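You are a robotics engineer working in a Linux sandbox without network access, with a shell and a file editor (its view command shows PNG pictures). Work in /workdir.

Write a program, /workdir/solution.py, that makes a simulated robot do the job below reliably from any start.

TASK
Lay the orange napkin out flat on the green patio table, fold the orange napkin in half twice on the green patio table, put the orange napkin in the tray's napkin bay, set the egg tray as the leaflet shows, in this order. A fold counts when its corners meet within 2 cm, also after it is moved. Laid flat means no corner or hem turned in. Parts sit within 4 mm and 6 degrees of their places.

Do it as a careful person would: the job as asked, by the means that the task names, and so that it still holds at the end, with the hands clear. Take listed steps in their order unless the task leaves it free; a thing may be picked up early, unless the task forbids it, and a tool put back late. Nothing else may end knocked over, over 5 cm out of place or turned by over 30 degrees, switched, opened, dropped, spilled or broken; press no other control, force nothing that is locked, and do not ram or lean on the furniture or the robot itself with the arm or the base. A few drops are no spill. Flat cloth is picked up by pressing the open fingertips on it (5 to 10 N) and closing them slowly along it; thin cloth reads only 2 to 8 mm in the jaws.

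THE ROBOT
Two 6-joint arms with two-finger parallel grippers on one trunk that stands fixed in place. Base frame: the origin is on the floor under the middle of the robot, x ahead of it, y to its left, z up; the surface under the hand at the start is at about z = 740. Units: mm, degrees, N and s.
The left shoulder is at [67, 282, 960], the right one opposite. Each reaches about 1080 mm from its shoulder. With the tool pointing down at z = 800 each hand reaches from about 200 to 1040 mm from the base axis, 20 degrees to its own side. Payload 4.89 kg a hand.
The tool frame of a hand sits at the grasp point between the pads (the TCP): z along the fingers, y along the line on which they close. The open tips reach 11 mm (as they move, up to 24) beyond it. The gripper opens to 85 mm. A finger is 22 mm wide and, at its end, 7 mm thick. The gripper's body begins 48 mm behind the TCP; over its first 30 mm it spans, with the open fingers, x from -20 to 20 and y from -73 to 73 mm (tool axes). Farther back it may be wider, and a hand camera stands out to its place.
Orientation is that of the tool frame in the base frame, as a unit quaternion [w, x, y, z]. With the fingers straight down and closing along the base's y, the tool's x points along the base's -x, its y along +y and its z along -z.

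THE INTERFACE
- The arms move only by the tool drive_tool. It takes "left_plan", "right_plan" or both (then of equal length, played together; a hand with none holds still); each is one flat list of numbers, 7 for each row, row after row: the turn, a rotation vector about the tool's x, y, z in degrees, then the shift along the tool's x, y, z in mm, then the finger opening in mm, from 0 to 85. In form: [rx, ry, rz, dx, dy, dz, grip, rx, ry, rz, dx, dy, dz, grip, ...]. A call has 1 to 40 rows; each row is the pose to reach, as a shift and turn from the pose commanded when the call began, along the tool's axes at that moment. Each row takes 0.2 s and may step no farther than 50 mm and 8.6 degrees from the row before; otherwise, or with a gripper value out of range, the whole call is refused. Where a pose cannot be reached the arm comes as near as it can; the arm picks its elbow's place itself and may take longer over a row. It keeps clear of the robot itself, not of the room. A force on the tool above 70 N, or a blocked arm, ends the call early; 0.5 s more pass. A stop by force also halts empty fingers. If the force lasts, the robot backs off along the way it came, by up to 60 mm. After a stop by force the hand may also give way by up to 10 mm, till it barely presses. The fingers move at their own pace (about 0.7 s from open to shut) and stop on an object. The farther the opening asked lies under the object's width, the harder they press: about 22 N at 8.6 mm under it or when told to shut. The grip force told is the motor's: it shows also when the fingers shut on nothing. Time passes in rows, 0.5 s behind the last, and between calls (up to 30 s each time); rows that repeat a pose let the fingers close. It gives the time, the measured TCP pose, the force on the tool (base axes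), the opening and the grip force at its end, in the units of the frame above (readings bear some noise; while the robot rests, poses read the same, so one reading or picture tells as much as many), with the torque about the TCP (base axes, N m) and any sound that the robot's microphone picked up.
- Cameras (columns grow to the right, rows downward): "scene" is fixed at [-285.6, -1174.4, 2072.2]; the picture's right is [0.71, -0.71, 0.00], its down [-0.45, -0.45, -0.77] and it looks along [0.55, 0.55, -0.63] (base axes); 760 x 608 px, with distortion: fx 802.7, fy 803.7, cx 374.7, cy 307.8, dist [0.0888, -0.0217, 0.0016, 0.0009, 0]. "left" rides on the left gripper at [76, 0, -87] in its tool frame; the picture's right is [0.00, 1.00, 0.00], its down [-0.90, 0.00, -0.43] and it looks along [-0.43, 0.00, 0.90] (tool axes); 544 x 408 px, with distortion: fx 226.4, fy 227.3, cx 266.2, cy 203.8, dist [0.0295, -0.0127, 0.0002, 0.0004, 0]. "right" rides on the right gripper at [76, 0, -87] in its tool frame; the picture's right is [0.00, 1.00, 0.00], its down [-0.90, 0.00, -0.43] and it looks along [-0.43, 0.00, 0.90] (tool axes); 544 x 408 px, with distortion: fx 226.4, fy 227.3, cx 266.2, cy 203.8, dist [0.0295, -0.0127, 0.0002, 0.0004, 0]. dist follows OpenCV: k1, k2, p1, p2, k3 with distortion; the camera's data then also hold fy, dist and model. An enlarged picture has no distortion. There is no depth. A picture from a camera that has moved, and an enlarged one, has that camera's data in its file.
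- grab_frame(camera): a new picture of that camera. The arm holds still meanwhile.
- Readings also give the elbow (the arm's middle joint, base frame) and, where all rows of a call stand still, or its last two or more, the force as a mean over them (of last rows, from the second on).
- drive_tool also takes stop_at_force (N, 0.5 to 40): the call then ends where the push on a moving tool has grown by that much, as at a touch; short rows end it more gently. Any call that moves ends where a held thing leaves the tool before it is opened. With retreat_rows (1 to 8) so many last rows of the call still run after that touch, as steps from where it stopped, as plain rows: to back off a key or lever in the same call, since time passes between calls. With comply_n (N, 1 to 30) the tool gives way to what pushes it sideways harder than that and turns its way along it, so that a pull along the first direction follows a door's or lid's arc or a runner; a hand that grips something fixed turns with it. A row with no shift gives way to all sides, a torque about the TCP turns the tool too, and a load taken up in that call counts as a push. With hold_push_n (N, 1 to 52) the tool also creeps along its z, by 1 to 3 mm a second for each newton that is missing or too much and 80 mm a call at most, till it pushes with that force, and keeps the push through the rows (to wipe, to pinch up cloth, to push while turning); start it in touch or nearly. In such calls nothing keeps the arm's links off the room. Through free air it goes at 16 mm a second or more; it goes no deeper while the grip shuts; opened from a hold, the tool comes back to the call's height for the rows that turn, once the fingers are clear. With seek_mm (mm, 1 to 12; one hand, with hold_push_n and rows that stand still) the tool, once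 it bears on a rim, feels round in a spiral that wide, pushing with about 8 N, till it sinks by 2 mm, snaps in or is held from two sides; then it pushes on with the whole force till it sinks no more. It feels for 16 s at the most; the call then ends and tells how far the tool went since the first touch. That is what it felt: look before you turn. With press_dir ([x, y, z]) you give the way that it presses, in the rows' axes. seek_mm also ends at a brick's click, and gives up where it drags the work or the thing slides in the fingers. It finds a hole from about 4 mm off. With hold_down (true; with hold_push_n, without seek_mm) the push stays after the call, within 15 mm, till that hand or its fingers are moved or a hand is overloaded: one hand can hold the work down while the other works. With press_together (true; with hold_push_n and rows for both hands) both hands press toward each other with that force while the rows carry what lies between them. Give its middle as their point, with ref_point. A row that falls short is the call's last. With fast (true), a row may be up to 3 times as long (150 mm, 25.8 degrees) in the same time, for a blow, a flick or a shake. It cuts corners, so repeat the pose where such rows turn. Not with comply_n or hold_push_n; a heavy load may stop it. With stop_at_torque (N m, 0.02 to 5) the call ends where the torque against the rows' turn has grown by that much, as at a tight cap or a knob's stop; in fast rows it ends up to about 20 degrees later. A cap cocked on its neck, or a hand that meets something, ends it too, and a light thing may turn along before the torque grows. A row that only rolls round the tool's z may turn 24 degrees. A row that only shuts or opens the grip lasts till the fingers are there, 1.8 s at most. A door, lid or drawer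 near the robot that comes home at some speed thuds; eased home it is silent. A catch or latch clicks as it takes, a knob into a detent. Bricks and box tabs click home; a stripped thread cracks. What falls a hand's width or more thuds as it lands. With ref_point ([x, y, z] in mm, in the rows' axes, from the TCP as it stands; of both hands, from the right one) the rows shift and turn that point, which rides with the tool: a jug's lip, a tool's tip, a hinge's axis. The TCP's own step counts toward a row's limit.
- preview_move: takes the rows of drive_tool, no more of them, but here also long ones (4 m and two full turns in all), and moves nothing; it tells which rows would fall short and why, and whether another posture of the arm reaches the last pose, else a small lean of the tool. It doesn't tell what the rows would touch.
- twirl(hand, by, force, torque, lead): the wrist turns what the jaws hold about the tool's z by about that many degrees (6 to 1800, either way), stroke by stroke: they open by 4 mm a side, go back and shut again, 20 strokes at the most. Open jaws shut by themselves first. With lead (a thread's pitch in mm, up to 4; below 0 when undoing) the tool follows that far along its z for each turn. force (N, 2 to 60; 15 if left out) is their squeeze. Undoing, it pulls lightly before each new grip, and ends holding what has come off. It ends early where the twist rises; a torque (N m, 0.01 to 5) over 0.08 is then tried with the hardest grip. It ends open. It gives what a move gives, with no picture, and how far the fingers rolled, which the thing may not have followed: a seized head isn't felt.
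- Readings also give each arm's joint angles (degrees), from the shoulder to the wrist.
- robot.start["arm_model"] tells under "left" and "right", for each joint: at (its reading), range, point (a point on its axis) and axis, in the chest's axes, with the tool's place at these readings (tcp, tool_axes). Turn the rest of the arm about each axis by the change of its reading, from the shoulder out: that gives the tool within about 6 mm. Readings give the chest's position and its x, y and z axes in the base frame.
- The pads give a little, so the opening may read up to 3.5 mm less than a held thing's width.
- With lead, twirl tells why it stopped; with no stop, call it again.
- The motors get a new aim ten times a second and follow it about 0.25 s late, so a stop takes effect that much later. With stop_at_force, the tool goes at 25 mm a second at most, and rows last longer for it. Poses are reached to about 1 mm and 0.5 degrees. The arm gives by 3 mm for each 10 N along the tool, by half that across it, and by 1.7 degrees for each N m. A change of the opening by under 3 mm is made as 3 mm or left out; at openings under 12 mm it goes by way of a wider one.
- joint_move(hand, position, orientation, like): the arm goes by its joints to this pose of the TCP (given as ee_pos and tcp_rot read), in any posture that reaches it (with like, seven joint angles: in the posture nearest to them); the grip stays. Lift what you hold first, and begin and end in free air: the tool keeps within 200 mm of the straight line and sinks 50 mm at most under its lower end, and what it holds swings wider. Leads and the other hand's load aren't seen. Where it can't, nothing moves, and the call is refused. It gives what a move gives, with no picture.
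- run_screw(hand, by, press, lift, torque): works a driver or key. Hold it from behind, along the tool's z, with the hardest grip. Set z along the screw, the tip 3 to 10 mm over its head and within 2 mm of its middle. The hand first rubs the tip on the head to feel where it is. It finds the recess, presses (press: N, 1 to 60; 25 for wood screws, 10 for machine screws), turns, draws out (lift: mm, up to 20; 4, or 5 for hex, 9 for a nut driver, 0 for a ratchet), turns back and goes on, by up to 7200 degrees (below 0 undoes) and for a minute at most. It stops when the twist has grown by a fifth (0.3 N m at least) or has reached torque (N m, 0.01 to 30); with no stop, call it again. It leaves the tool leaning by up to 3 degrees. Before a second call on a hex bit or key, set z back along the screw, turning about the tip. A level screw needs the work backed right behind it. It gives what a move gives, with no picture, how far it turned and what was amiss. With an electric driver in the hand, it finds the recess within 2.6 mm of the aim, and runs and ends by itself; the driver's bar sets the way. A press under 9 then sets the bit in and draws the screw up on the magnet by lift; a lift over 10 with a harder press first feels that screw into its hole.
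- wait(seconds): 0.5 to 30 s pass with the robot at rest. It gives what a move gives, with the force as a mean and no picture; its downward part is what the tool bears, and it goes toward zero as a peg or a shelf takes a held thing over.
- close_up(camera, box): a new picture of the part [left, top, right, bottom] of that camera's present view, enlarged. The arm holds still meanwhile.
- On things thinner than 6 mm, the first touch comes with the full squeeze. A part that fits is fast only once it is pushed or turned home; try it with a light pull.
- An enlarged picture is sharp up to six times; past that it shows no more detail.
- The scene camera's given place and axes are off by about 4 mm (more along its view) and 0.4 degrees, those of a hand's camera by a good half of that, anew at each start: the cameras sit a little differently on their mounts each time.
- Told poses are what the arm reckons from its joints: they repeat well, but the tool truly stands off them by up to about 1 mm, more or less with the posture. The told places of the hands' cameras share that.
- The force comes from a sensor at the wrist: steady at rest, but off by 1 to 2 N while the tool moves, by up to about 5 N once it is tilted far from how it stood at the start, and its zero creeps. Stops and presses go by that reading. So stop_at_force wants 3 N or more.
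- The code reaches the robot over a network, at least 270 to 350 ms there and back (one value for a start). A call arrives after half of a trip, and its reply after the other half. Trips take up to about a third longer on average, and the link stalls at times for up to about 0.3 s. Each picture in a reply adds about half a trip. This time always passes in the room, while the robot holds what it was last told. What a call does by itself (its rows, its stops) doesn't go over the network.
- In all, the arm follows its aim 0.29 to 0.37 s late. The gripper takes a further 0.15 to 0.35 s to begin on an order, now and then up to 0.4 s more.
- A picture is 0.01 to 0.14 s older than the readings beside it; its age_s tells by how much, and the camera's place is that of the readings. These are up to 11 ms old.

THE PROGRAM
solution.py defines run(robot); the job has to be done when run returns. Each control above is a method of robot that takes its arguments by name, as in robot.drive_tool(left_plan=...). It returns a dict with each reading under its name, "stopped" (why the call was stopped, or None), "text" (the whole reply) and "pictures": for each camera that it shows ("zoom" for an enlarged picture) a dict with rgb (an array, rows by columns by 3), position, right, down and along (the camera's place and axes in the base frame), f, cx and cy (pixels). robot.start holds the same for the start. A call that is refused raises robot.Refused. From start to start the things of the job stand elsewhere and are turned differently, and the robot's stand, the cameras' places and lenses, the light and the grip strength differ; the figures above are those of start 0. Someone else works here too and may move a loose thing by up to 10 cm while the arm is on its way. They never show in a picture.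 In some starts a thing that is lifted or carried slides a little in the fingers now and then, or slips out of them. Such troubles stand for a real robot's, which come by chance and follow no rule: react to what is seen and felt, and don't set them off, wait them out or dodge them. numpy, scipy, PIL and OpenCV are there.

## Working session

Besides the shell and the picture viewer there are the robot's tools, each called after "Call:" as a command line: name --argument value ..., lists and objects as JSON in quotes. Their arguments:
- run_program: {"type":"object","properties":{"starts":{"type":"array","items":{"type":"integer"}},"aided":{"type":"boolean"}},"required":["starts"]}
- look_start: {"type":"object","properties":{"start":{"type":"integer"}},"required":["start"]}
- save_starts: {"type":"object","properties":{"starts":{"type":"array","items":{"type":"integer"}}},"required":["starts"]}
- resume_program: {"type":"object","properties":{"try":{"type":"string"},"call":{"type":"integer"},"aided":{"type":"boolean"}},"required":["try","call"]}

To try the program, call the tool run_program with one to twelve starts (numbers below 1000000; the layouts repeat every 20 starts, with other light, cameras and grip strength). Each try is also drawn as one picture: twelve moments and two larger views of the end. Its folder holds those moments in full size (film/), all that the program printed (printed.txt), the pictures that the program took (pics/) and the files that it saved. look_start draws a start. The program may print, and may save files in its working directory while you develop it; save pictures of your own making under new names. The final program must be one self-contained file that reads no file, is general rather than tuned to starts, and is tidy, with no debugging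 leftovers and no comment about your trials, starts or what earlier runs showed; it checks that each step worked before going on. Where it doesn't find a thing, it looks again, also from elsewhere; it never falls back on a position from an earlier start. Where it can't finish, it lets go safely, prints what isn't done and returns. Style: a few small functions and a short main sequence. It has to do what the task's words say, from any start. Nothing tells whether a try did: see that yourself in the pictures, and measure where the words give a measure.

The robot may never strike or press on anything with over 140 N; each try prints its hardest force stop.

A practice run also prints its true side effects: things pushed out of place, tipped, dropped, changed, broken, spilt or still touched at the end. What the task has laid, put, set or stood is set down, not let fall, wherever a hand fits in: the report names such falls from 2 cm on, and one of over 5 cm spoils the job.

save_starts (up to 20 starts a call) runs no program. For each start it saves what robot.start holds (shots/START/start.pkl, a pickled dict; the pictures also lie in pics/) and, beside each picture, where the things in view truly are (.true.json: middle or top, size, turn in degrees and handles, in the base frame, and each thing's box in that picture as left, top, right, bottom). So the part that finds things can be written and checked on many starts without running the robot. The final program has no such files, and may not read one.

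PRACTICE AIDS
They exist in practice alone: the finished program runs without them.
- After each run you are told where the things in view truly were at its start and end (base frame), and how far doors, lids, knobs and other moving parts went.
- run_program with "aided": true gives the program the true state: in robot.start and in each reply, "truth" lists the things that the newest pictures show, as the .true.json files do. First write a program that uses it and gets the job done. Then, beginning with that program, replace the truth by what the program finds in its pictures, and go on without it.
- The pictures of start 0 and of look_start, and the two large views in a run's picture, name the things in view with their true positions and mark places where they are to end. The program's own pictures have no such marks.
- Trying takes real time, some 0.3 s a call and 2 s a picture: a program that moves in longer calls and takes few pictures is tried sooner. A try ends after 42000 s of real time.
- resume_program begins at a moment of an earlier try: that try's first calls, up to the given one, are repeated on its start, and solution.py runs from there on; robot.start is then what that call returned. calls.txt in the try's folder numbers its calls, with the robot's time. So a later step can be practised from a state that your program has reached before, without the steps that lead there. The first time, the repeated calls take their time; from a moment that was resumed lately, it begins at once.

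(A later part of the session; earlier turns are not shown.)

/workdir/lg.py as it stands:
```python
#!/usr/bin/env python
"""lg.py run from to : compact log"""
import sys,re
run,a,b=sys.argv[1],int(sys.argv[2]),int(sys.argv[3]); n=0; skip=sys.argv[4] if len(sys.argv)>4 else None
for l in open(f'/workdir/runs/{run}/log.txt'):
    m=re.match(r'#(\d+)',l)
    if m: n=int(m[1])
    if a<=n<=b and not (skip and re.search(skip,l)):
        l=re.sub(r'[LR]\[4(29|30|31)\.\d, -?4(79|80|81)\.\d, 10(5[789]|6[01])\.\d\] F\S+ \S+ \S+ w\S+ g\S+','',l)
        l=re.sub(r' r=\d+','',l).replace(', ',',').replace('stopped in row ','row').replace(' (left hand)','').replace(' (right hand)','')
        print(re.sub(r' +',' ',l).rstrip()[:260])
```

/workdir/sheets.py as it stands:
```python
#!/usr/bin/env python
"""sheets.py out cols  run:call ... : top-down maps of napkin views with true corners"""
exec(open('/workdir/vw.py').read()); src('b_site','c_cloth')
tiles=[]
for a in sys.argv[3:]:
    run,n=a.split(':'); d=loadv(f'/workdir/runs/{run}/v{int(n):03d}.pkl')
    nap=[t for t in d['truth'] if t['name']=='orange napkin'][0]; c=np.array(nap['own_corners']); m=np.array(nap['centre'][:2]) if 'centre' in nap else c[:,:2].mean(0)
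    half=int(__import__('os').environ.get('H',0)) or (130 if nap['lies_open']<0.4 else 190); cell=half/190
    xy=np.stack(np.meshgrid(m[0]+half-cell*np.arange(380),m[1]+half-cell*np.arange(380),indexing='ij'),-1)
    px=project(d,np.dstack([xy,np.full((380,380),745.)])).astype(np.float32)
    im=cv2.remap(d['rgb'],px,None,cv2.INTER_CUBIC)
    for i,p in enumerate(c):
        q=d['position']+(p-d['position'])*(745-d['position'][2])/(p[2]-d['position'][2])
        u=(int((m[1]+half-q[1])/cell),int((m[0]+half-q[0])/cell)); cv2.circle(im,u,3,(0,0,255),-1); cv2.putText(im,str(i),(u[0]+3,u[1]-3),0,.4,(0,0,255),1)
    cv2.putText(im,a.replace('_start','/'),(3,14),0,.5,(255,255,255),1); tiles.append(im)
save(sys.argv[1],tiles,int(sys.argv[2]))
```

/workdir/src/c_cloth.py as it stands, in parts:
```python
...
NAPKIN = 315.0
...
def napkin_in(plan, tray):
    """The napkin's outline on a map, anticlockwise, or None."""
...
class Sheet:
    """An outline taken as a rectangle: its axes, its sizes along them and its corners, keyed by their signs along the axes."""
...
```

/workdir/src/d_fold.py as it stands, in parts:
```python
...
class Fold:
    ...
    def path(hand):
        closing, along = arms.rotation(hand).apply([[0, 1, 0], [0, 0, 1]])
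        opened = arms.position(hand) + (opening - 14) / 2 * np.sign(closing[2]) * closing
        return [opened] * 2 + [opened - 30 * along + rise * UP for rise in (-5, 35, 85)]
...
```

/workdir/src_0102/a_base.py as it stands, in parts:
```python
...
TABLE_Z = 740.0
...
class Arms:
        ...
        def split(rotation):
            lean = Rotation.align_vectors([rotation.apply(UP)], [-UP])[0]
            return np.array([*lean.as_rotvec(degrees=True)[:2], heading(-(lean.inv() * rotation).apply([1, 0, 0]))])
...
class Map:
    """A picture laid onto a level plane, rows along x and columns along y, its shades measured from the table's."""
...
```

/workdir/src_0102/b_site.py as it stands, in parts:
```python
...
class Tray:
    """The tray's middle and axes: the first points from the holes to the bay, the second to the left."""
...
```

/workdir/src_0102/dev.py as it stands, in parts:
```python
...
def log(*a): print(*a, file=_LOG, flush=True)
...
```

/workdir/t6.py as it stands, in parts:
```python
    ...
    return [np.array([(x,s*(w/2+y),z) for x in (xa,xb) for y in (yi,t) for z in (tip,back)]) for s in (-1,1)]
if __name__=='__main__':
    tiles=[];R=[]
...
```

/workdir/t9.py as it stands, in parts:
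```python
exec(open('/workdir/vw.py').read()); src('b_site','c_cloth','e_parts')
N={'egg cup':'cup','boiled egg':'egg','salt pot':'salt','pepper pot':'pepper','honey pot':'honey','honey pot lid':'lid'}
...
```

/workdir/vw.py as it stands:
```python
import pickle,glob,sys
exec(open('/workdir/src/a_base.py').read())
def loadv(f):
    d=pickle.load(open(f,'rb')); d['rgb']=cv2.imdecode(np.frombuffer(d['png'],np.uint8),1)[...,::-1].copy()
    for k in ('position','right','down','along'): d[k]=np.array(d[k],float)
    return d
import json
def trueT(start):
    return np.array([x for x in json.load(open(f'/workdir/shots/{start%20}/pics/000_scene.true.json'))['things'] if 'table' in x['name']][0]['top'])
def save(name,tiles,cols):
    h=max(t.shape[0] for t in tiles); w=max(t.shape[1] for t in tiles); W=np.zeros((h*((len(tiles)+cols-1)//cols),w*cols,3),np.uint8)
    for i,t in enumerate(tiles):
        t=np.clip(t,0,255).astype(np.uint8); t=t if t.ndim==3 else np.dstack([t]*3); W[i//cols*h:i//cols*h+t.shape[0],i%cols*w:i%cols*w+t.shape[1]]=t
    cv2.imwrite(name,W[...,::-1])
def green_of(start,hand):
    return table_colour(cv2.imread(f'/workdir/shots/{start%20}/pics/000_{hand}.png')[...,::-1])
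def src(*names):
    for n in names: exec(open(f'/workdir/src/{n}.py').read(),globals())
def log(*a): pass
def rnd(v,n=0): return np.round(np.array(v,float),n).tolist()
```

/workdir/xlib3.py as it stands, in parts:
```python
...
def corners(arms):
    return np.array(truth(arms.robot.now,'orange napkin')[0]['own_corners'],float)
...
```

```bash
cd /workdir && ./dec2.py 031_start4 031_start8 031_start13 031_start12 031_start2 031_start9 | cut -c1-150 | grep -v 'L2('
```

```text
== 031_start4
   116 pinch+touch_down+pinch+lay_across+slide_off 0.9 z19,0,0,0 | [299,317] a0.884 g15 b[7,2,0,1] t1
   124 stroke+touch_down+stroke 0.96 z7,13,0,0 | [316,315] a0.958 g26 b[8,1,1,21] t0
   134 stroke+touch_down+stroke+touch_down+stroke 0.97 z7,10,0,0 | [316,317] a0.966 g13 b[3,1,2,6] t0
   148 pinch+touch_down+pinch+lay_across+slide_off 0.95 z0,0,10,12 | [304,317] a0.943 g8 b[4,8,2,3] t0
   156 stroke+touch_down+stroke 0.95 z0,0,12,11 | [313,318] a0.957 g8 b[4,7,1,3] t0
   170 pinch+touch_down+pinch+lay_across+slide_off 0.91 z8,4,0,0 | [309,320] a0.901 g23 b[3,3,2,3] t4
   178 stroke+touch_down+stroke 0.98 z6,14,0,0 | [313,320] a0.969 g13 b[4,3,2,6] t3
   192 pinch+touch_down+pinch+lay_across+slide_off 0.95 z0,0,10,12 | [305,318] a0.945 g9 b[4,5,2,2] t1
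   200 stroke+touch_down+stroke 0.96 z0,0,11,11 | [315,318] a0.962 g9 b[4,5,2,1] t0
   231 pinch+touch_down+pinch+lay_across+slide_off 0.98 z7,10,0,0 | [318,315] a0.971 g23 b[2,3,20,6] t5
   239 stroke+touch_down+stroke 0.98 z7,10,0,0 | [316,315] a0.971 g10 b[2,4,7,6] t5
   253 pinch+touch_down+pinch+lay_across+slide_off 0.98 z5,0,0,8 | [314,316] a0.972 g12 b[10,4,6,4] t0
   261 stroke+touch_down+stroke 0.98 z0,0,0,6 | [315,317] a0.977 g12 b[10,4,5,4] t1
   267 stroke+touch_down+stroke 0.97 z0,0,0,6 | [315,316] a0.976 g8 b[8,3,5,3] t1
   286 pinch+touch_down+pinch+swing+slip_off 0.49 R(-21,3,4) L(-12,-11,0) | [165,324] a0.473 g17 b[4,12,4,4] t-2
   299 stroke+touch_down+stroke+touch_down+stroke 0.51 R(-23,5,1) L(-16,-8,0) | [176,322] a0.495 g22 b[11,12,3,4] t-2
   UNFINISHED dev time limit
== 031_start8
   85 pinch+touch_down+pinch+lay_across+slide_off 0.95 z12,0,1,8 | [315,313] a0.952 g14 b[6,1,2,12] t-2
   93 stroke+touch_down+stroke 0.96 z8,0,1,9 | [316,314] a0.961 g12 b[6,0,2,5] t-2
   107 pinch+touch_down+pinch+lay_across+slide_off 0.95 z0,12,12,0 | [306,316] a0.947 g9 b[4,7,2,1] t0
   115 stroke+touch_down+stroke 0.97 z0,10,8,0 | [317,317] a0.971 g9 b[4,7,1,1] t1
   129 pinch+touch_down+pinch+lay_across+slide_off 0.97 z11,0,0,9 | [305,317] a0.953 g5 b[2,2,2,3] t-1
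   137 stroke+touch_down+stroke 0.96 z9,0,0,12 | [314,318] a0.97 g8 b[2,2,1,4] t0
   151 pinch+touch_down+pinch+lay_across+slide_off 0.96 z0,12,12,0 | [303,319] a0.946 g8 b[5,6,1,2] t1
   159 stroke+touch_down+stroke 0.97 z0,10,8,0 | [314,319] a0.961 g9 b[6,6,1,2] t1
   190 pinch+touch_down+pinch+lay_across+slide_off 0.98 z9,0,0,14 | [316,316] a0.977 g13 b[6,4,9,4] t0
   198 stroke+touch_down+stroke 0.99 z9,0,0,12 | [317,314] a0.98 g10 b[6,4,7,5] t0
   217 pinch+touch_down+pinch+swing+slip_off 0.47 R(-6,4,8) L(46,-8,2) | [156,320] a0.461 g13 b[11,6,2,2] t0
   230 stroke+touch_down+stroke+touch_down+stroke 0.53 R(-28,4,-3) L(-18,-8,12) | [170,320] a0.515 g13 b[10,5,3,2] t2
== 031_start13
   80 pinch+touch_down+pinch+lay_across+slide_off 0.97 z0,14,5,0 | [321,316] a0.977 g21 b[9,3,5,13] t1
   88 stroke+touch_down+stroke 0.99 z0,13,0,0 | [323,317] a0.992 g13 b[10,2,4,11] t1
   98 stroke+touch_down+stroke+touch_down+stroke 0.67 R(253,6,-10) L(259,163,16) | [294,306] a0.669 g121 b[1,75,8,20] t4
   147 pinch+touch_down+pinch+lay_across+slide_off 0.96 z12,4,0,7 | [319,315] a0.977 g21 b[12,3,3,21] t-2
   155 stroke+touch_down+stroke 0.96 z10,5,0,7 | [319,317] a0.981 g20 b[12,3,3,19] t-2
   165 stroke+touch_down+stroke+touch_down+stroke 0.97 z10,5,0,3 | [318,317] a0.983 g19 b[3,3,1,19] t-1
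   179 pinch+touch_down+pinch+lay_across+slide_off 0.99 z0,0,12,7 | [319,319] a0.995 g19 b[3,18,6,4] t1
   187 stroke+touch_down+stroke 0.98 z0,0,4,3 | [320,320] a0.996 g19 b[3,18,5,1] t0
   193 stroke+touch_down+stroke 0.98 z0,0,4,3 | [319,319] a1.0 g7 b[3,5,5,1] t0
   212 pinch+touch_down+pinch+swing+slip_off 0.51 R(4,15,9) L(3,-2,16) | [158,322] a0.499 g5 b[4,3,2,2] t0
   225 stroke+touch_down+stroke+touch_down+stroke 0.5 R(-2,9,4) L(-6,-4,5) | [162,320] a0.502 g6 b[6,3,3,3] t1
== 031_start12
   89 pinch+touch_down+pinch+lay_across+slide_off 0.92 z19,3,0,11 | [310,316] a0.905 g15 b[2,3,1,11] t-2
   97 stroke+touch_down+stroke 0.92 z5,10,0,11 | [321,314] a0.911 g29 b[2,3,2,10] t-1
   103 stroke+touch_down+stroke 0.93 z2,8,0,11 | [323,314] a0.922 g32 b[2,3,2,5] t-1
   117 pinch+touch_down+pinch+lay_across+slide_off 0.97 z1,0,11,1 | [316,318] a0.971 g14 b[4,1,3,5] t0
   125 stroke+touch_down+stroke 0.98 z1,0,11,0 | [318,318] a0.988 g6 b[4,2,0,4] t0
   144 pinch+touch_down+pinch+swing+slip_off 0.51 R(2,3,1) L(16,-8,15) | [159,321] a0.501 g6 b[2,5,2,3] t1
   157 stroke+touch_down+stroke+touch_down+stroke 0.51 R(-2,4,0) L(4,-3,12) | [159,320] a0.499 g5 b[3,2,2,3] t1
== 031_start2
   158 pinch+touch_down+pinch+lay_across+slide_off 0.9 z0,14,13,8 | [314,316] a0.911 g20 b[7,5,3,9] t-1
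   166 stroke+touch_down+stroke 0.91 z0,9,0,8 | [316,317] a0.916 g24 b[8,7,1,7] t0
   172 stroke+touch_down+stroke 0.91 z0,9,0,8 | [316,317] a0.917 g24 b[5,7,0,6] t0
   182 pinch+touch_down+pinch 0.92 z4,9,21,7 | [314,315] a0.945 g10 b[6,1,1,0] t0
   190 stroke+touch_down+stroke 0.93 z4,9,6,7 | [311,315] a0.95 g10 b[6,1,0,1] t0
   204 pinch+touch_down+pinch+lay_across+slide_off 0.96 z12,1,0,16 | [316,320] a0.977 g17 b[2,4,3,15] t2
   212 stroke+touch_down+stroke 0.97 z9,1,0,3 | [319,320] a0.984 g9 b[2,4,3,4] t2
   231 pinch+touch_down+pinch+swing+slip_off 0.5 R(4,-1,10) L(-3,-8,7) | [159,324] a0.5 g10 b[2,5,5,2] t4
   244 stroke+touch_down+stroke+touch_down+stroke 0.5 R(-6,4,-1) L(-2,-7,6) | [164,324] a0.503 g9 b[7,5,4,3] t2
== 031_start9
   103 pinch+touch_down+pinch+lay_across+slide_off 0.96 z0,0,10,0 | [322,318] a0.984 g15 b[3,2,1,15] t0
   111 stroke+touch_down+stroke 0.96 z0,0,10,0 | [324,319] a0.996 g14 b[4,3,1,14] t1
   117 stroke+touch_down+stroke 0.97 z0,0,10,0 | [322,320] a0.996 g12 b[4,2,1,12] t0
   131 pinch+touch_down+pinch+lay_across+slide_off 0.97 z11,10,0,7 | [311,321] a0.978 g13 b[1,13,2,1] t0
   139 stroke+touch_down+stroke 0.97 z11,11,0,7 | [320,322] a0.997 g13 b[2,13,2,1] t0
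   145 stroke+touch_down+stroke 0.98 z11,11,0,12 | [319,322] a0.998 g7 b[1,6,2,1] t0
   164 pinch+touch_down+pinch+swing+slip_off 0.52 R(17,2,4) L(5,-2,-6) | [163,329] a0.52 g7 b[2,3,3,3] t1
   177 stroke+touch_down+stroke+touch_down+stroke 0.51 R(15,2,3) L(5,-2,-7) | [162,329] a0.517 g6 b[3,3,3,3] t4
```

```bash
cd /workdir && H=190 ./sheets.py v/a.png 4 031_start4:134 031_start4:156 031_start4:178 031_start4:267 031_start8:93 031_start8:137 031_start8:198 031_start16:93 031_start12:103 031_start2:172 031_start13:88 031_start9:145; ./lg.py 031_start13 88 98 | cut -c1-220
```

```text
#88 see_napkin close_up [[412,74,741],[433,-231,754],[727,-233,741],[718,67,741]] 0.99 754.0
 sheet [323,317] area 0.992 gap 13 blunt [10,2,4,11] turn 1 [[419,-243],[411,72],[732,-236],[731,79]]
#89 stroke t=245.1 R[455.4,-205.1,795.8] F[0.7,0.2,0.0] w13.9 g0.0 [[412,74,741],[433,-231,754],[727,-233,741],[718,67,741]]
#90 touch_down t=248.2 R[455.2,-205.1,765.2] F[-0.1,-0.4,1.2] w13.9 g0.0 STOP row10: touch [[412,74,741],[434,-230,755],[727,-233,741],[718,67,741]]
#91 stroke t=252.0 R[441.9,-218.8,761.7] F[0.9,1.3,5.5] w50.0 g0.1 [[404,64,741],[418,-247,755],[722,-241,744],[715,66,741]]
#92 stroke t=253.8 R[441.5,-218.3,888.5] F[0.1,-0.3,0.0] w49.3 g0.0 [[364,-5,741],[417,-247,882],[659,-267,743],[673,39,741]]
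#93 stroke t=259.2 L[694.6,41.1,794.8] F[-0.4,0.4,0.4] w13.9 g0.1 [[337,-179,725],[369,-320,753],[622,-314,743],[596,-16,741]]
#94 touch_down t=262.1 L[694.5,40.9,764.9] F[0.0,0.1,2.4] w13.9 g0.0 STOP row9: touch [[337,-179,725],[369,-320,753],[622,-314,743],[596,-16,741]]
#95 stroke t=265.9 L[706.8,54.0,761.4] F[-3.1,-1.7,5.5] w50.3 g2.8 [[337,-179,725],[369,-320,753],[622,-314,743],[596,-16,741]]
#96 stroke t=267.6 L[707.1,54.2,889.7] F[0.5,0.5,0.1] w49.6 g0.1 [[337,-179,725],[369,-320,753],[622,-314,743],[596,-16,741]]
#97 bring t=270.1 L[622.0,-66.8,1163.9] F[0.1,0.5,-0.3] w85.3 g0.1
#98 see_napkin close_up [[337,-179,725],[369,-320,753],[622,-314,743],[596,-16,741]] 0.67 780.0
 sheet [294,306] area 0.669 gap 121 blunt [1,75,8,20] turn 4 [[355,-334],[342,-81],[631,-317],[622,-11]]
```

View /workdir/v/a.png

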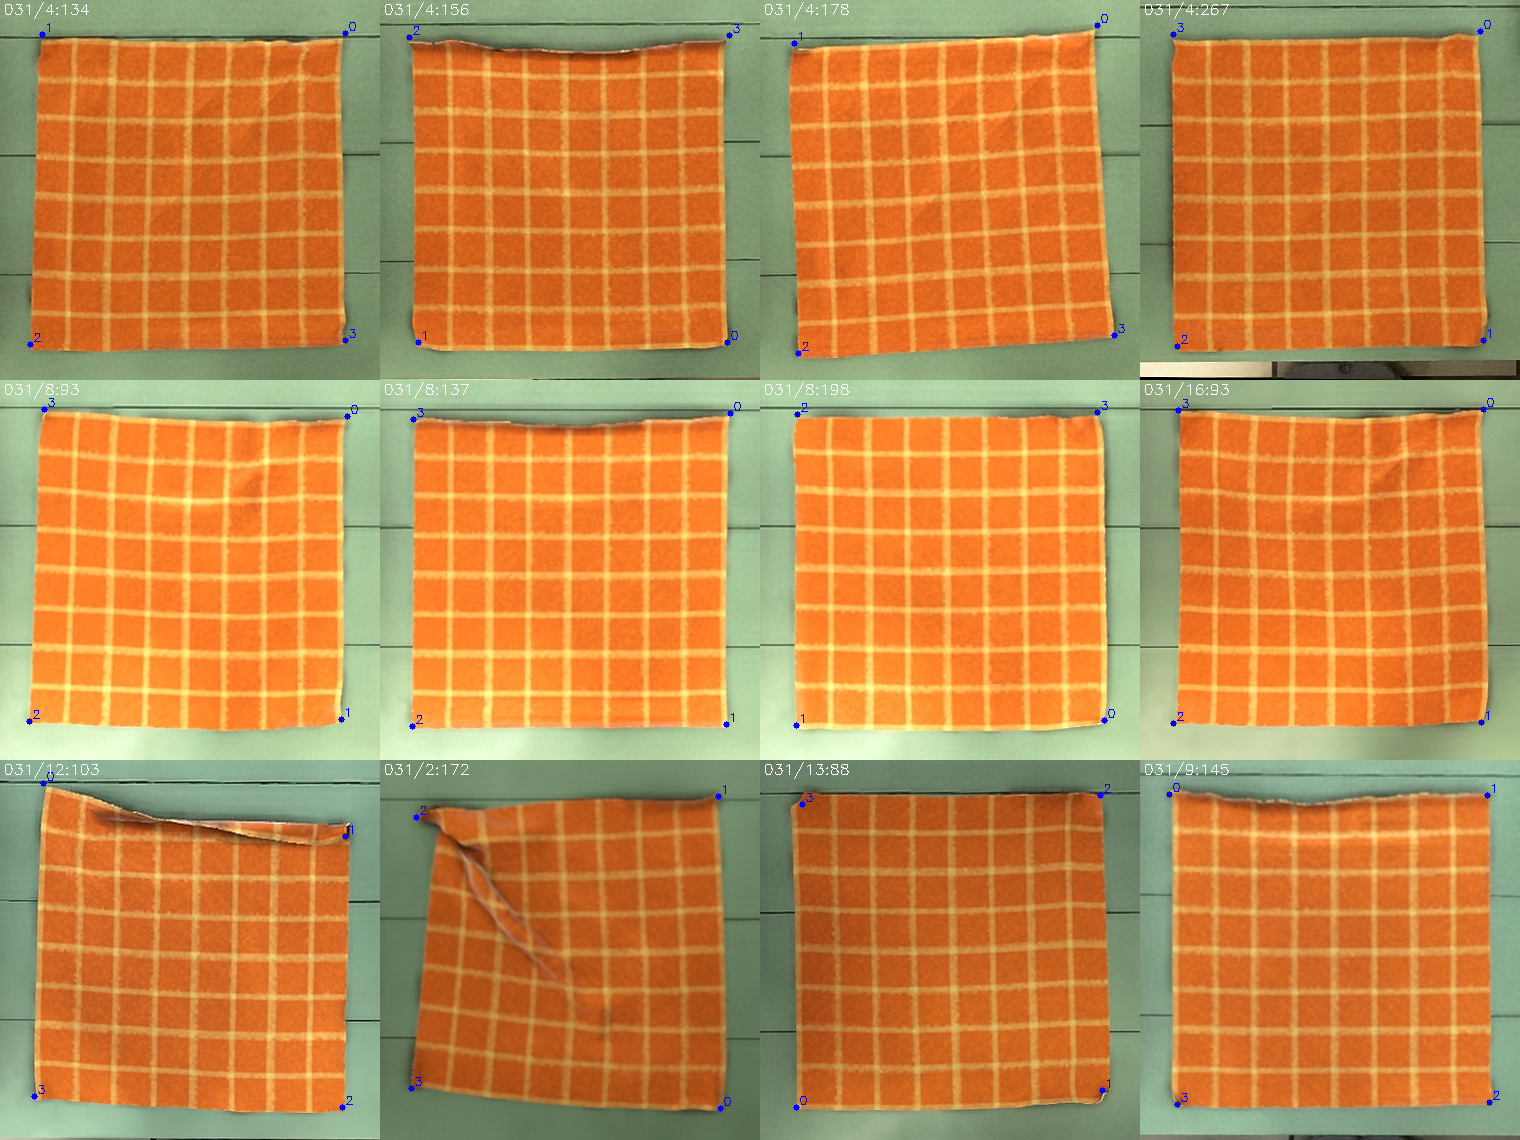

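```bash
cd /workdir && ./lg.py 031_start8 198 230 'bring|release|touch_down' | cut -c1-210; ./lg.py 031_start4 267 299 'bring|release|touch_down' | cut -c1-210;  H=190 ./sheets.py v/a.png 4 031_start8:217 031_start8:230 031_start4:286 031_start4:299 031_start9:177 031_start13:225 031_start16:159 031_start18:152
```

```text
#198 see_napkin close_up [[464,-31,750],[456,277,741],[770,276,741],[768,-23,753]] 0.99 753.0
 sheet [317,314] area 0.98 gap 10 blunt [6,4,7,5] turn 0 [[457,-35],[454,277],[770,-33],[768,279]]
#199 pinch t=524.7 L[758.4,262.7,799.7] F[0.9,-0.4,-0.1] w36.4 g0.1 R[761.3,-16.6,797.8] F[0.4,0.4,1.1] w36.4 g0.0 [[464,-31,750],[456,277,741],[770,276,741],[768,-23,753]] M[0.05,0.12,0.02] M[-0.06,0.06,0.02]
#203 pinch t=533.0 L[741.7,261.3,764.5] F[2.0,-1.6,7.0] w2.9 g4.1 R[741.6,-14.7,765.3] F[1.8,0.4,6.0] w2.4 g7.5 [[480,-38,751],[461,268,741],[743,273,741],[742,-26,747]] M[0.09,0.05,0.01] M[-0.07,0.07,0.01]
#204 pinch t=534.5 L[741.4,261.0,764.5] F[1.5,0.2,5.3] w2.9 g4.8 R[741.1,-14.8,765.3] F[0.3,1.0,4.7] w2.4 g6.8 [[480,-38,751],[461,268,741],[743,273,741],[742,-26,747]] M[0.09,0.05,0.02] M[-0.09,0.09,0.01]
#205 swing t=536.6 L[701.6,262.1,830.7] F[0.3,-1.2,-0.3] w2.9 g3.7 R[703.6,-15.8,830.4] F[0.5,1.2,1.0] w2.4 g7.0 [[481,-38,751],[461,268,741],[702,274,807],[704,-27,812]]
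#206 see_corner close_up [[481,-38,751],[461,268,741],[702,274,806],[704,-27,813]] 0.77 819.0
 corner left (1,1) 0 None
#207 see_corner close_up [[481,-38,751],[461,268,741],[702,274,806],[704,-27,813]] 0.77 818.0
 corner right (1,-1) 0 None
#208 swing t=541.4 L[501.8,261.9,829.2] F[-0.5,-2.2,-0.5] w2.9 g3.7 R[504.1,-17.8,829.1] F[1.2,1.9,0.4] w2.4 g7.7 [[483,-38,750],[461,268,741],[515,273,809],[513,-29,814]]
#209 see_corner close_up [[483,-38,750],[461,268,741],[515,273,809],[513,-29,814]] 0.46 818.0
 corner left (-1,1) 842 ([463,270],[9,-7])
#210 see_corner close_up [[483,-38,750],[461,268,741],[515,273,809],[514,-29,814]] 0.46 818.0
 corner right (-1,-1) 571 ([476,-39],[19,-4])
#211 swing t=544.2 L[469.9,254.5,769.9] F[-0.8,-1.5,0.4] w2.9 g4.2 R[482.2,-24.3,770.3] F[1.2,1.7,0.4] w2.4 g6.9 [[480,-37,750],[461,269,741],[485,266,751],[493,-36,756]]
#212 slip_off t=545.8 L[473.3,255.0,772.0] F[-1.3,0.3,-0.1] w21.6 g0.1 R[485.3,-24.7,772.2] F[0.7,0.5,0.6] w22.3 g0.1 [[477,-38,745],[460,269,741],[496,265,754],[493,-32,759]]
#213 slip_off t=548.3 L[456.0,254.3,882.2] F[-1.3,-0.2,-1.0] w21.6 g0.1 R[467.7,-24.6,881.8] F[0.9,0.5,0.2] w22.3 g0.1 [[476,-38,745],[460,268,741],[506,260,743],[470,-34,753]]
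#217 see_napkin close_up [[476,-38,745],[460,268,741],[506,260,743],[470,-34,753]] 0.47 757.0
 sheet [156,320] area 0.461 gap 13 blunt [11,6,2,2] turn 0 [[458,-41],[460,273],[614,-41],[604,279]]
#218 stroke t=562.2 L[528.9,259.3,797.3] F[0.6,-0.1,0.0] w13.7 g0.0 R[523.7,-26.1,793.6] F[0.0,0.4,1.1] w14.4 g0.0 [[476,-38,745],[460,268,741],[506,260,743],[470,-34,753]]
#222 stroke t=572.3 L[499.8,258.0,757.9] F[1.5,0.6,5.4] w70.8 g2.0 R[496.7,-25.6,757.9] F[1.6,0.6,5.2] w71.5 g2.0 [[478,-40,742],[462,272,741],[452,260,751],[446,-37,741]]
#223 stroke t=573.8 L[499.3,258.2,885.0] F[0.3,-0.4,-0.3] w70.0 g0.2 R[496.7,-26.1,885.8] F[0.0,0.5,0.1] w70.8 g0.0 [[478,-39,744],[461,271,741],[443,263,754],[450,-35,741]]
#224 SNAP grab_frame [[478,-39,744],[461,271,741],[443,263,754],[450,-35,741]] 0.52 754.0
#225 stroke t=578.4 L[529.3,116.0,796.0] F[0.6,-0.2,0.2] w14.4 g0.0 R[428.7,-479.5,1059.8] F[0.6,0.3,0.7] w83.5 g0.1 [[478,-39,744],[461,271,741],[443,263,754],[450,-35,741]]
#227 stroke t=586.0 L[499.5,116.1,757.2] F[1.8,-0.3,4.8] w71.2 g2.0 [[478,-39,744],[461,270,741],[443,263,754],[450,-35,741]]
#228 stroke t=587.5 L[499.2,116.2,885.1] F[0.1,-0.8,-0.5] w70.3 g0.0 [[478,-39,744],[461,271,741],[443,263,753],[450,-35,741]]
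#230 see_napkin close_up [[478,-39,744],[461,271,741],[443,263,753],[450,-35,741]] 0.53 753.0
 sheet [170,320] area 0.515 gap 13 blunt [10,5,3,2] turn 2 [[446,-41],[436,270],[615,-40],[603,281]]
#267 see_napkin close_up [[800,-92,741],[488,-95,741],[482,214,741],[795,216,747]] 0.97 751.0
 sheet [315,316] area 0.976 gap 8 blunt [8,3,5,3] turn 1 [[485,-100],[479,216],[800,-90],[793,220]]
#268 pinch t=744.2 L[784.2,200.3,799.6] F[-0.4,0.5,0.5] w36.0 g0.1 R[786.9,-72.4,796.1] F[-0.9,0.0,0.5] w36.0 g0.1 [[800,-92,741],[488,-95,741],[482,214,741],[795,216,747]] M[-0.05,-0.06,-0.02] M[0.0,-0.1,-0.01
#272 pinch t=752.7 L[766.6,200.5,764.8] F[1.4,0.6,4.9] w3.5 g2.1 R[772.6,-72.4,765.1] F[1.2,0.0,7.2] w2.1 g23.3 [[774,-87,764],[490,-93,741],[488,216,741],[767,196,762]] M[-0.06,0.0,-0.02] M[0.04,-0.07,-0.03]
#273 pinch t=754.3 L[766.4,200.8,764.8] F[0.6,0.1,3.0] w3.5 g2.9 R[772.2,-72.4,765.2] F[0.8,0.1,5.4] w2.1 g23.9 [[773,-87,764],[490,-93,741],[488,216,741],[767,196,762]] M[-0.07,-0.03,-0.02] M[0.02,-0.07,-0.02]
#274 swing t=756.4 L[727.0,201.1,830.6] F[-0.4,0.7,0.5] w1.8 g23.5 R[732.6,-75.3,831.1] F[-0.7,0.0,-0.1] w2.1 g24.0 [[733,-90,830],[490,-93,741],[487,216,741],[728,196,827]]
#275 see_corner close_up [[733,-90,829],[490,-93,741],[487,216,741],[728,196,827]] 0.8 829.0
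 corner left (1,1) 0 None
#276 see_corner close_up [[733,-90,829],[490,-93,741],[487,216,741],[728,196,827]] 0.8 829.0
 corner right (1,-1) 0 None
#277 swing t=761.6 L[526.8,201.8,829.8] F[-0.6,0.0,1.1] w1.8 g23.6 R[531.6,-83.7,829.3] F[-0.9,0.6,0.7] w2.1 g23.8 [[533,-98,828],[491,-92,741],[486,216,741],[530,196,827]]
#278 see_corner close_up [[533,-98,828],[491,-92,741],[486,216,741],[530,197,826]] 0.47 828.0
 corner left (-1,1) 1154 ([487,218],[8,1])
#279 see_corner close_up [[534,-98,828],[491,-92,741],[486,216,741],[530,197,826]] 0.47 828.0
 corner right (-1,-1) 977 ([489,-93],[4,7])
#280 swing t=764.7 L[494.8,202.8,769.1] F[-0.9,0.7,1.1] w1.8 g23.7 R[495.6,-77.0,769.5] F[-1.0,-0.2,1.0] w2.1 g23.8 [[497,-91,768],[486,-94,741],[486,216,741],[498,197,766]]
#281 slip_off t=766.2 L[497.6,203.6,771.5] F[-1.2,0.9,0.3] w21.7 g0.0 R[498.7,-77.7,771.8] F[-1.2,-0.3,0.6] w22.0 g0.1 [[494,-89,775],[486,-93,741],[486,216,741],[491,197,768]]
#282 slip_off t=768.8 L[480.2,202.5,880.6] F[-1.3,0.8,0.6] w21.7 g0.2 R[480.8,-76.9,881.5] F[-1.2,-0.7,0.2] w22.0 g0.1 [[466,-88,745],[487,-91,741],[486,216,741],[474,205,741]]
#286 see_napkin close_up [[466,-88,745],[487,-91,741],[486,216,741],[474,205,741]] 0.49 757.0
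 sheet [165,324] area 0.473 gap 17 blunt [4,12,4,4] turn -2 [[465,-93],[474,222],[630,-99],[630,226]]
#287 stroke t=782.9 L[543.0,205.5,795.8] F[-0.8,0.5,0.6] w13.6 g0.0 R[532.2,-78.8,796.0] F[-1.1,0.0,-0.1] w14.0 g0.1 [[466,-88,745],[487,-91,741],[486,216,741],[474,205,741]]
#291 stroke t=793.1 L[512.3,206.0,757.6] F[1.0,0.9,4.6] w70.7 g1.3 R[504.1,-78.3,757.8] F[0.4,-0.2,6.0] w71.0 g1.9 [[463,-89,741],[487,-94,741],[488,217,741],[471,209,741]]
#292 stroke t=794.6 L[512.2,206.1,885.4] F[-0.9,1.0,-0.3] w70.0 g0.0 R[504.7,-78.9,885.7] F[-1.5,-0.5,-0.8] w70.3 g0.0 [[463,-87,741],[486,-92,741],[487,216,741],[471,208,741]]
#293 SNAP grab_frame [[463,-87,741],[486,-92,741],[487,216,741],[471,208,741]] 0.5 756.0
#294 stroke t=799.2 L[538.6,63.1,796.0] F[-0.5,0.7,0.4] w14.3 g0.0 R[431.1,-478.8,1061.3] F[-0.9,0.1,-0.2] w84.3 g0.0 [[463,-87,741],[486,-92,741],[487,216,741],[471,208,741]]
#296 stroke t=806.9 L[508.9,63.9,757.0] F[1.3,0.9,4.6] w71.0 g2.4 [[463,-87,741],[486,-92,741],[487,216,741],[471,209,741]]
#297 stroke t=808.5 L[508.6,63.5,885.1] F[-0.4,1.2,0.6] w70.3 g0.1 [[463,-87,742],[486,-92,741],[487,217,741],[471,209,741]]
#299 see_napkin close_up [[463,-87,742],[486,-92,741],[487,217,741],[471,209,741]] 0.51 754.0
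 sheet [176,322] area 0.495 gap 22 blunt [11,12,3,4] turn -2 [[453,-91],[471,221],[628,-98],[630,225]]
```

View /workdir/v/a.png

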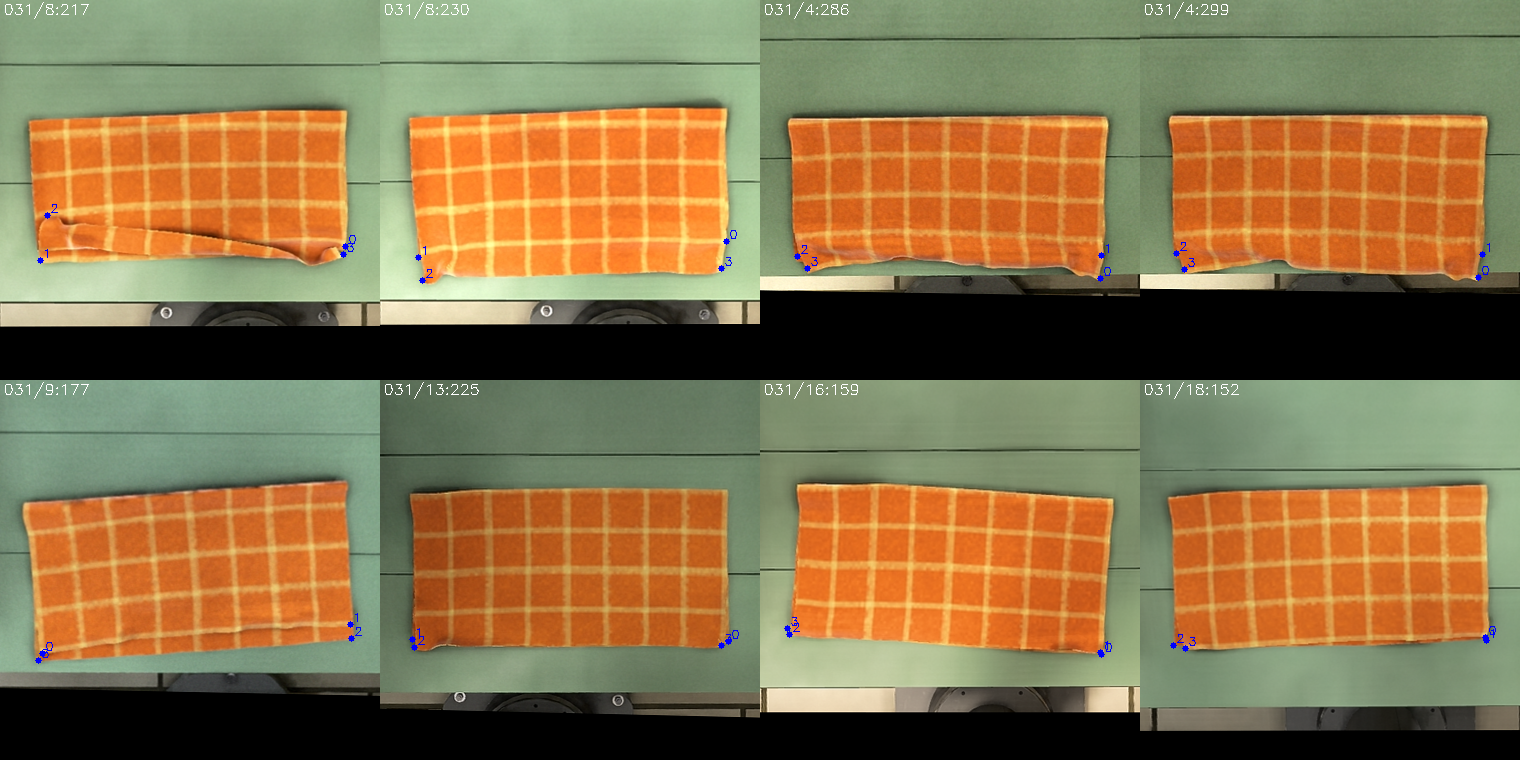

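```bash
cd /workdir
cat > ds.py <<'E'
import re,glob,sys,ast,numpy as np,pickle,os
out=[]
for run in sorted(sum((glob.glob(f'runs/{r}_start*') for r in sys.argv[1:]),[])):
    if not os.path.exists(run+'/log.txt'): continue
    L=open(run+'/log.txt').read().split('\n'); flat=None; steps=[]
    for l in L:
        m=re.match(r'#(\d+) (\S+)',l)
        if not m: continue
        if ' t=' in l: steps.append(m[2])
        if m[2] in('lay_tail','lay_across'): flat=None
        k=re.search(r'close_up (\[\[.*\]\]) (\S+) (\S+)',l)
        if k and m[2] in('see_napkin','see_bay','close_views'):
            c=np.array(ast.literal_eval(k[1]),float); op=float(k[2])
            if op>.85:
                flat=c; o=sorted(range(4),key=lambda j:flat[j,0]); n=sorted(o[:2],key=lambda j:flat[j,1]); f=sorted(o[2:],key=lambda j:flat[j,1]); order=[n[0],f[0],f[1],n[1]]
            if flat is not None:
                stage=0 if op>.85 else 1 if .42<op<.6 else 2 if op<.3 else None
                if stage is not None: out.append(dict(run=run[5:],n=int(m[1]),who=m[2],stage=stage,L=c[order],op=op,stroked='stroke' in steps or not steps or m[2]!='see_napkin'))
            steps=[]
pickle.dump(out,open('ds.pkl','wb')); print(len(out),[sum(d['stage']==s and d['stroked'] for d in out) for s in range(3)])
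E
python ds.py 018 030 031
```

```text
470 [67, 25, 114]
```

```bash
cd /workdir && cat > t10.py <<'E'
exec(open('/workdir/vw.py').read()); src('b_site','c_cloth')
PITCH=NAPKIN/8
def local(plan,image,sheet,signs,a,b):
    xy=sheet.corners[signs]-np.stack(np.meshgrid(a*signs[0],b*signs[1],indexing='ij'),-1)@sheet.axes
    return cv2.remap(image,((xy-plan.low)/plan.cell)[...,::-1].astype(np.float32),None,cv2.INTER_LINEAR)
def plaid(plan,sheet,signs):
    steps=np.arange(20.,99.)
    pale=-local(plan,plan.red,sheet,signs,steps,steps); pale=np.clip(pale-np.median(pale),0,0.3); pale-=pale.mean()
    res=[];sc=[]
    for p in (pale,pale.T):
        waves=[(p*np.exp(2j*np.pi*(steps[:,None]-s*steps)/PITCH)).mean() for s in np.linspace(-.2,.2,21)]
        w=max(waves,key=abs); res.append(np.angle(w)/2/np.pi*PITCH); sc.append(abs(w)/pale.std())
    return sheet.corners[signs]-(np.array(res)*signs)@sheet.axes,np.array(res),min(sc)
def load(d):
    v=loadv(f"runs/{d['run']}/v{d['n']:03d}.pkl"); s=int(d['run'].split('start')[1])
    if v.get('green') is None: v['green']=green_of(s,v['cam'])
    T=trueT(s); tray=Tray(T[:2]+[-142,338],0,(0,0)); m=d['L'].mean(0)[:2]
    plan=Map(v,m-300,m+300,TABLE_Z+(8 if m[1]>T[1]+200 else 2)); o=napkin_in(plan,tray)
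    return v,plan,(Sheet(o) if o is not None else None)
if __name__=='__main__':
  st=int(sys.argv[1]); R=[]
  for d in pickle.load(open('ds.pkl','rb')):
    if d['stage']!=st or not d['stroked'] and not(st==2 and d['who']!='see_napkin'): continue
    if st==2 and d['who']=='close_views': continue
    v,plan,sheet=load(d)
    if sheet is None: continue
    L=d['L']; txt=''
    for signs,top,low in {0:[((-1,-1),0,0),((1,-1),1,1),((1,1),2,2),((-1,1),3,3)],1:[((-1,-1),1,0),((-1,1),2,3)],2:[((-1,-1),3,0)]}[st]:
        p,off,sc=plaid(plan,sheet,signs); e=(p-L[top][:2])@sheet.axes.T*signs
        crease=[abs((sheet.corners[tuple(-s if k==ax else s for k,s in enumerate(signs))]-p)@sheet.axes[ax]) for ax in (0,1)]
        txt+=f" | off{rnd(off)} sc{sc:.2f} len{rnd(crease)} err{rnd(e)} true{rnd(-(L[top]-L[low])[:2]@sheet.axes.T*signs)} z{L[top][2]-L[low][2]:.0f}".replace('.0','').replace(', ',',')
        R.append([*e,*off,sc,L[top][2]-740,*((sheet.corners[signs]-L[top][:2])@sheet.axes.T*signs)])
    mx=max(np.linalg.norm((a-b)[:2]) for a in L for b in L)
    if st: print(d['run'].replace('_start','/'),d['n'],d['who'][4:7],str(rnd(sheet.size)).replace('.0',''),txt,f'max {mx:.0f}' if st==2 else '')
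  R=np.array(R); flat=R[R[:,5]<4] if st==0 else R
  print(np.round(np.median(flat,0),2),np.round(flat.std(0),2))
E
python t10.py 0; python t10.py 1
```

```text
[ 2.92  2.06 -0.8  -1.06  0.33  1.    1.86  0.94] [6.23 7.34 3.42 4.09 0.03 0.58 5.41 5.65]
030/0 178 nap [159, 322]  | off[7,-2] sc0.32 len[150,316] err[-0,7] true[2,1] z0 | off[3,0] sc0.33 len[153,314] err[1,1] true[1,1] z1 
030/10 143 nap [175, 334]  | off[-2,-9] sc0.29 len[177,335] err[12,39] true[-32,30] z-1 | off[14,1] sc0.32 len[148,325] err[13,18] true[25,1] z-2 
030/12 125 nap [154, 323]  | off[-14,2] sc0.11 len[166,316] err[73,8] true[46,7] z2 | off[17,-2] sc0.18 len[129,320] err[40,5] true[54,2] z8 
030/12 243 nap [146, 321]  | off[10,-2] sc0.32 len[135,317] err[5,10] true[11,6] z21 | off[10,1] sc0.28 len[135,315] err[21,6] true[28,6] z23 
030/13 155 nap [159, 319]  | off[1,-2] sc0.33 len[156,319] err[6,9] true[5,7] z11 | off[2,5] sc0.33 len[155,312] err[-0,-0] true[-4,0] z1 
030/16 182 nap [159, 322]  | off[8,-4] sc0.30 len[149,319] err[-0,8] true[11,2] z13 | off[1,3] sc0.30 len[156,312] err[1,-2] true[1,3] z2 
030/18 158 nap [161, 320]  | off[1,1] sc0.34 len[156,313] err[-3,-1] true[-2,-3] z5 | off[2,-2] sc0.33 len[156,316] err[9,16] true[5,10] z14 
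030/19 125 nap [159, 321]  | off[-0,1] sc0.34 len[158,314] err[-1,2] true[-4,2] z7 | off[3,2] sc0.27 len[154,312] err[-3,4] true[1,5] z1 
030/3 129 nap [159, 323]  | off[-4,1] sc0.34 len[162,321] err[6,3] true[-1,3] z1 | off[-4,3] sc0.33 len[162,319] err[10,-1] true[5,-2] z11 
030/5 236 nap [160, 325]  | off[-1,2] sc0.32 len[158,318] err[12,11] true[-10,-17] z2 | off[2,2] sc0.32 len[156,318] err[3,1] true[3,-2] z6 
030/6 129 nap [162, 325]  | off[-7,1] sc0.32 len[165,316] err[13,7] true[-6,6] z0 | off[-8,3] sc0.32 len[165,314] err[13,5] true[-7,9] z4 
030/9 170 nap [162, 324]  | off[1,-3] sc0.33 len[158,324] err[-0,8] true[0,2] z0 | off[0,7] sc0.34 len[160,314] err[1,-1] true[-12,5] z-2 
030/9 303 nap [162, 326]  | off[4,-5] sc0.33 len[155,328] err[-2,9] true[2,-2] z0 | off[-3,12] sc0.34 len[161,311] err[2,-2] true[-16,7] z-8 
031/1 138 nap [161, 321]  | off[3,0] sc0.33 len[155,317] err[-3,3] true[1,3] z0 | off[-1,5] sc0.31 len[159,312] err[-2,1] true[-7,7] z0 
031/10 142 nap [159, 320]  | off[-2,4] sc0.34 len[157,310] err[5,-1] true[-3,5] z0 | off[2,-4] sc0.32 len[156,318] err[0,9] true[-1,4] z0 
031/12 157 nap [159, 318]  | off[-6,2] sc0.33 len[162,317] err[9,4] true[-2,4] z0 | off[-3,0] sc0.31 len[159,318] err[10,2] true[4,3] z12 
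031/13 225 nap [162, 318]  | off[-2,4] sc0.32 len[162,313] err[5,4] true[-2,9] z4 | off[-3,-2] sc0.33 len[164,319] err[7,5] true[-6,4] z5 
031/16 159 nap [159, 318]  | off[-2,2] sc0.32 len[158,313] err[7,4] true[7,5] z15 | off[-7,-0] sc0.33 len[161,316] err[8,1] true[-5,3] z2 
031/18 152 nap [158, 320]  | off[4,2] sc0.34 len[152,315] err[-1,2] true[3,1] z1 | off[-0,-0] sc0.33 len[157,317] err[0,11] true[-3,12] z0 
031/2 244 nap [163, 323]  | off[1,3] sc0.35 len[157,314] err[1,1] true[-6,4] z-1 | off[4,1] sc0.31 len[156,316] err[-4,9] true[-2,7] z6 
031/4 299 nap [175, 321]  | off[7,2] sc0.33 len[168,310] err[4,2] true[-23,5] z1 | off[-1,-4] sc0.32 len[159,315] err[3,15] true[-16,8] z0 
031/5 116 nap [160, 317]  | off[-1,4] sc0.34 len[156,313] err[4,-1] true[-8,-0] z-4 | off[2,-4] sc0.33 len[156,321] err[2,8] true[0,4] z1 
031/7 200 nap [162, 325]  | off[4,-1] sc0.32 len[156,325] err[3,12] true[3,1] z6 | off[-0,11] sc0.33 len[162,313] err[6,-3] true[-16,11] z0 
031/8 230 nap [169, 319]  | off[-8,4] sc0.28 len[175,306] err[11,1] true[-28,5] z-3 | off[-7,-6] sc0.30 len[173,316] err[13,13] true[-18,7] z12 
031/9 177 nap [162, 327]  | off[17,-1] sc0.33 len[144,322] err[-2,4] true[15,1] z3 | off[10,8] sc0.34 len[150,313] err[-3,-0] true[5,2] z-7 
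[3.7  3.9  0.8  0.94 0.33 3.   3.65 5.17] [12.01  6.94  6.07  3.94  0.04  6.15 12.    4.96]
```

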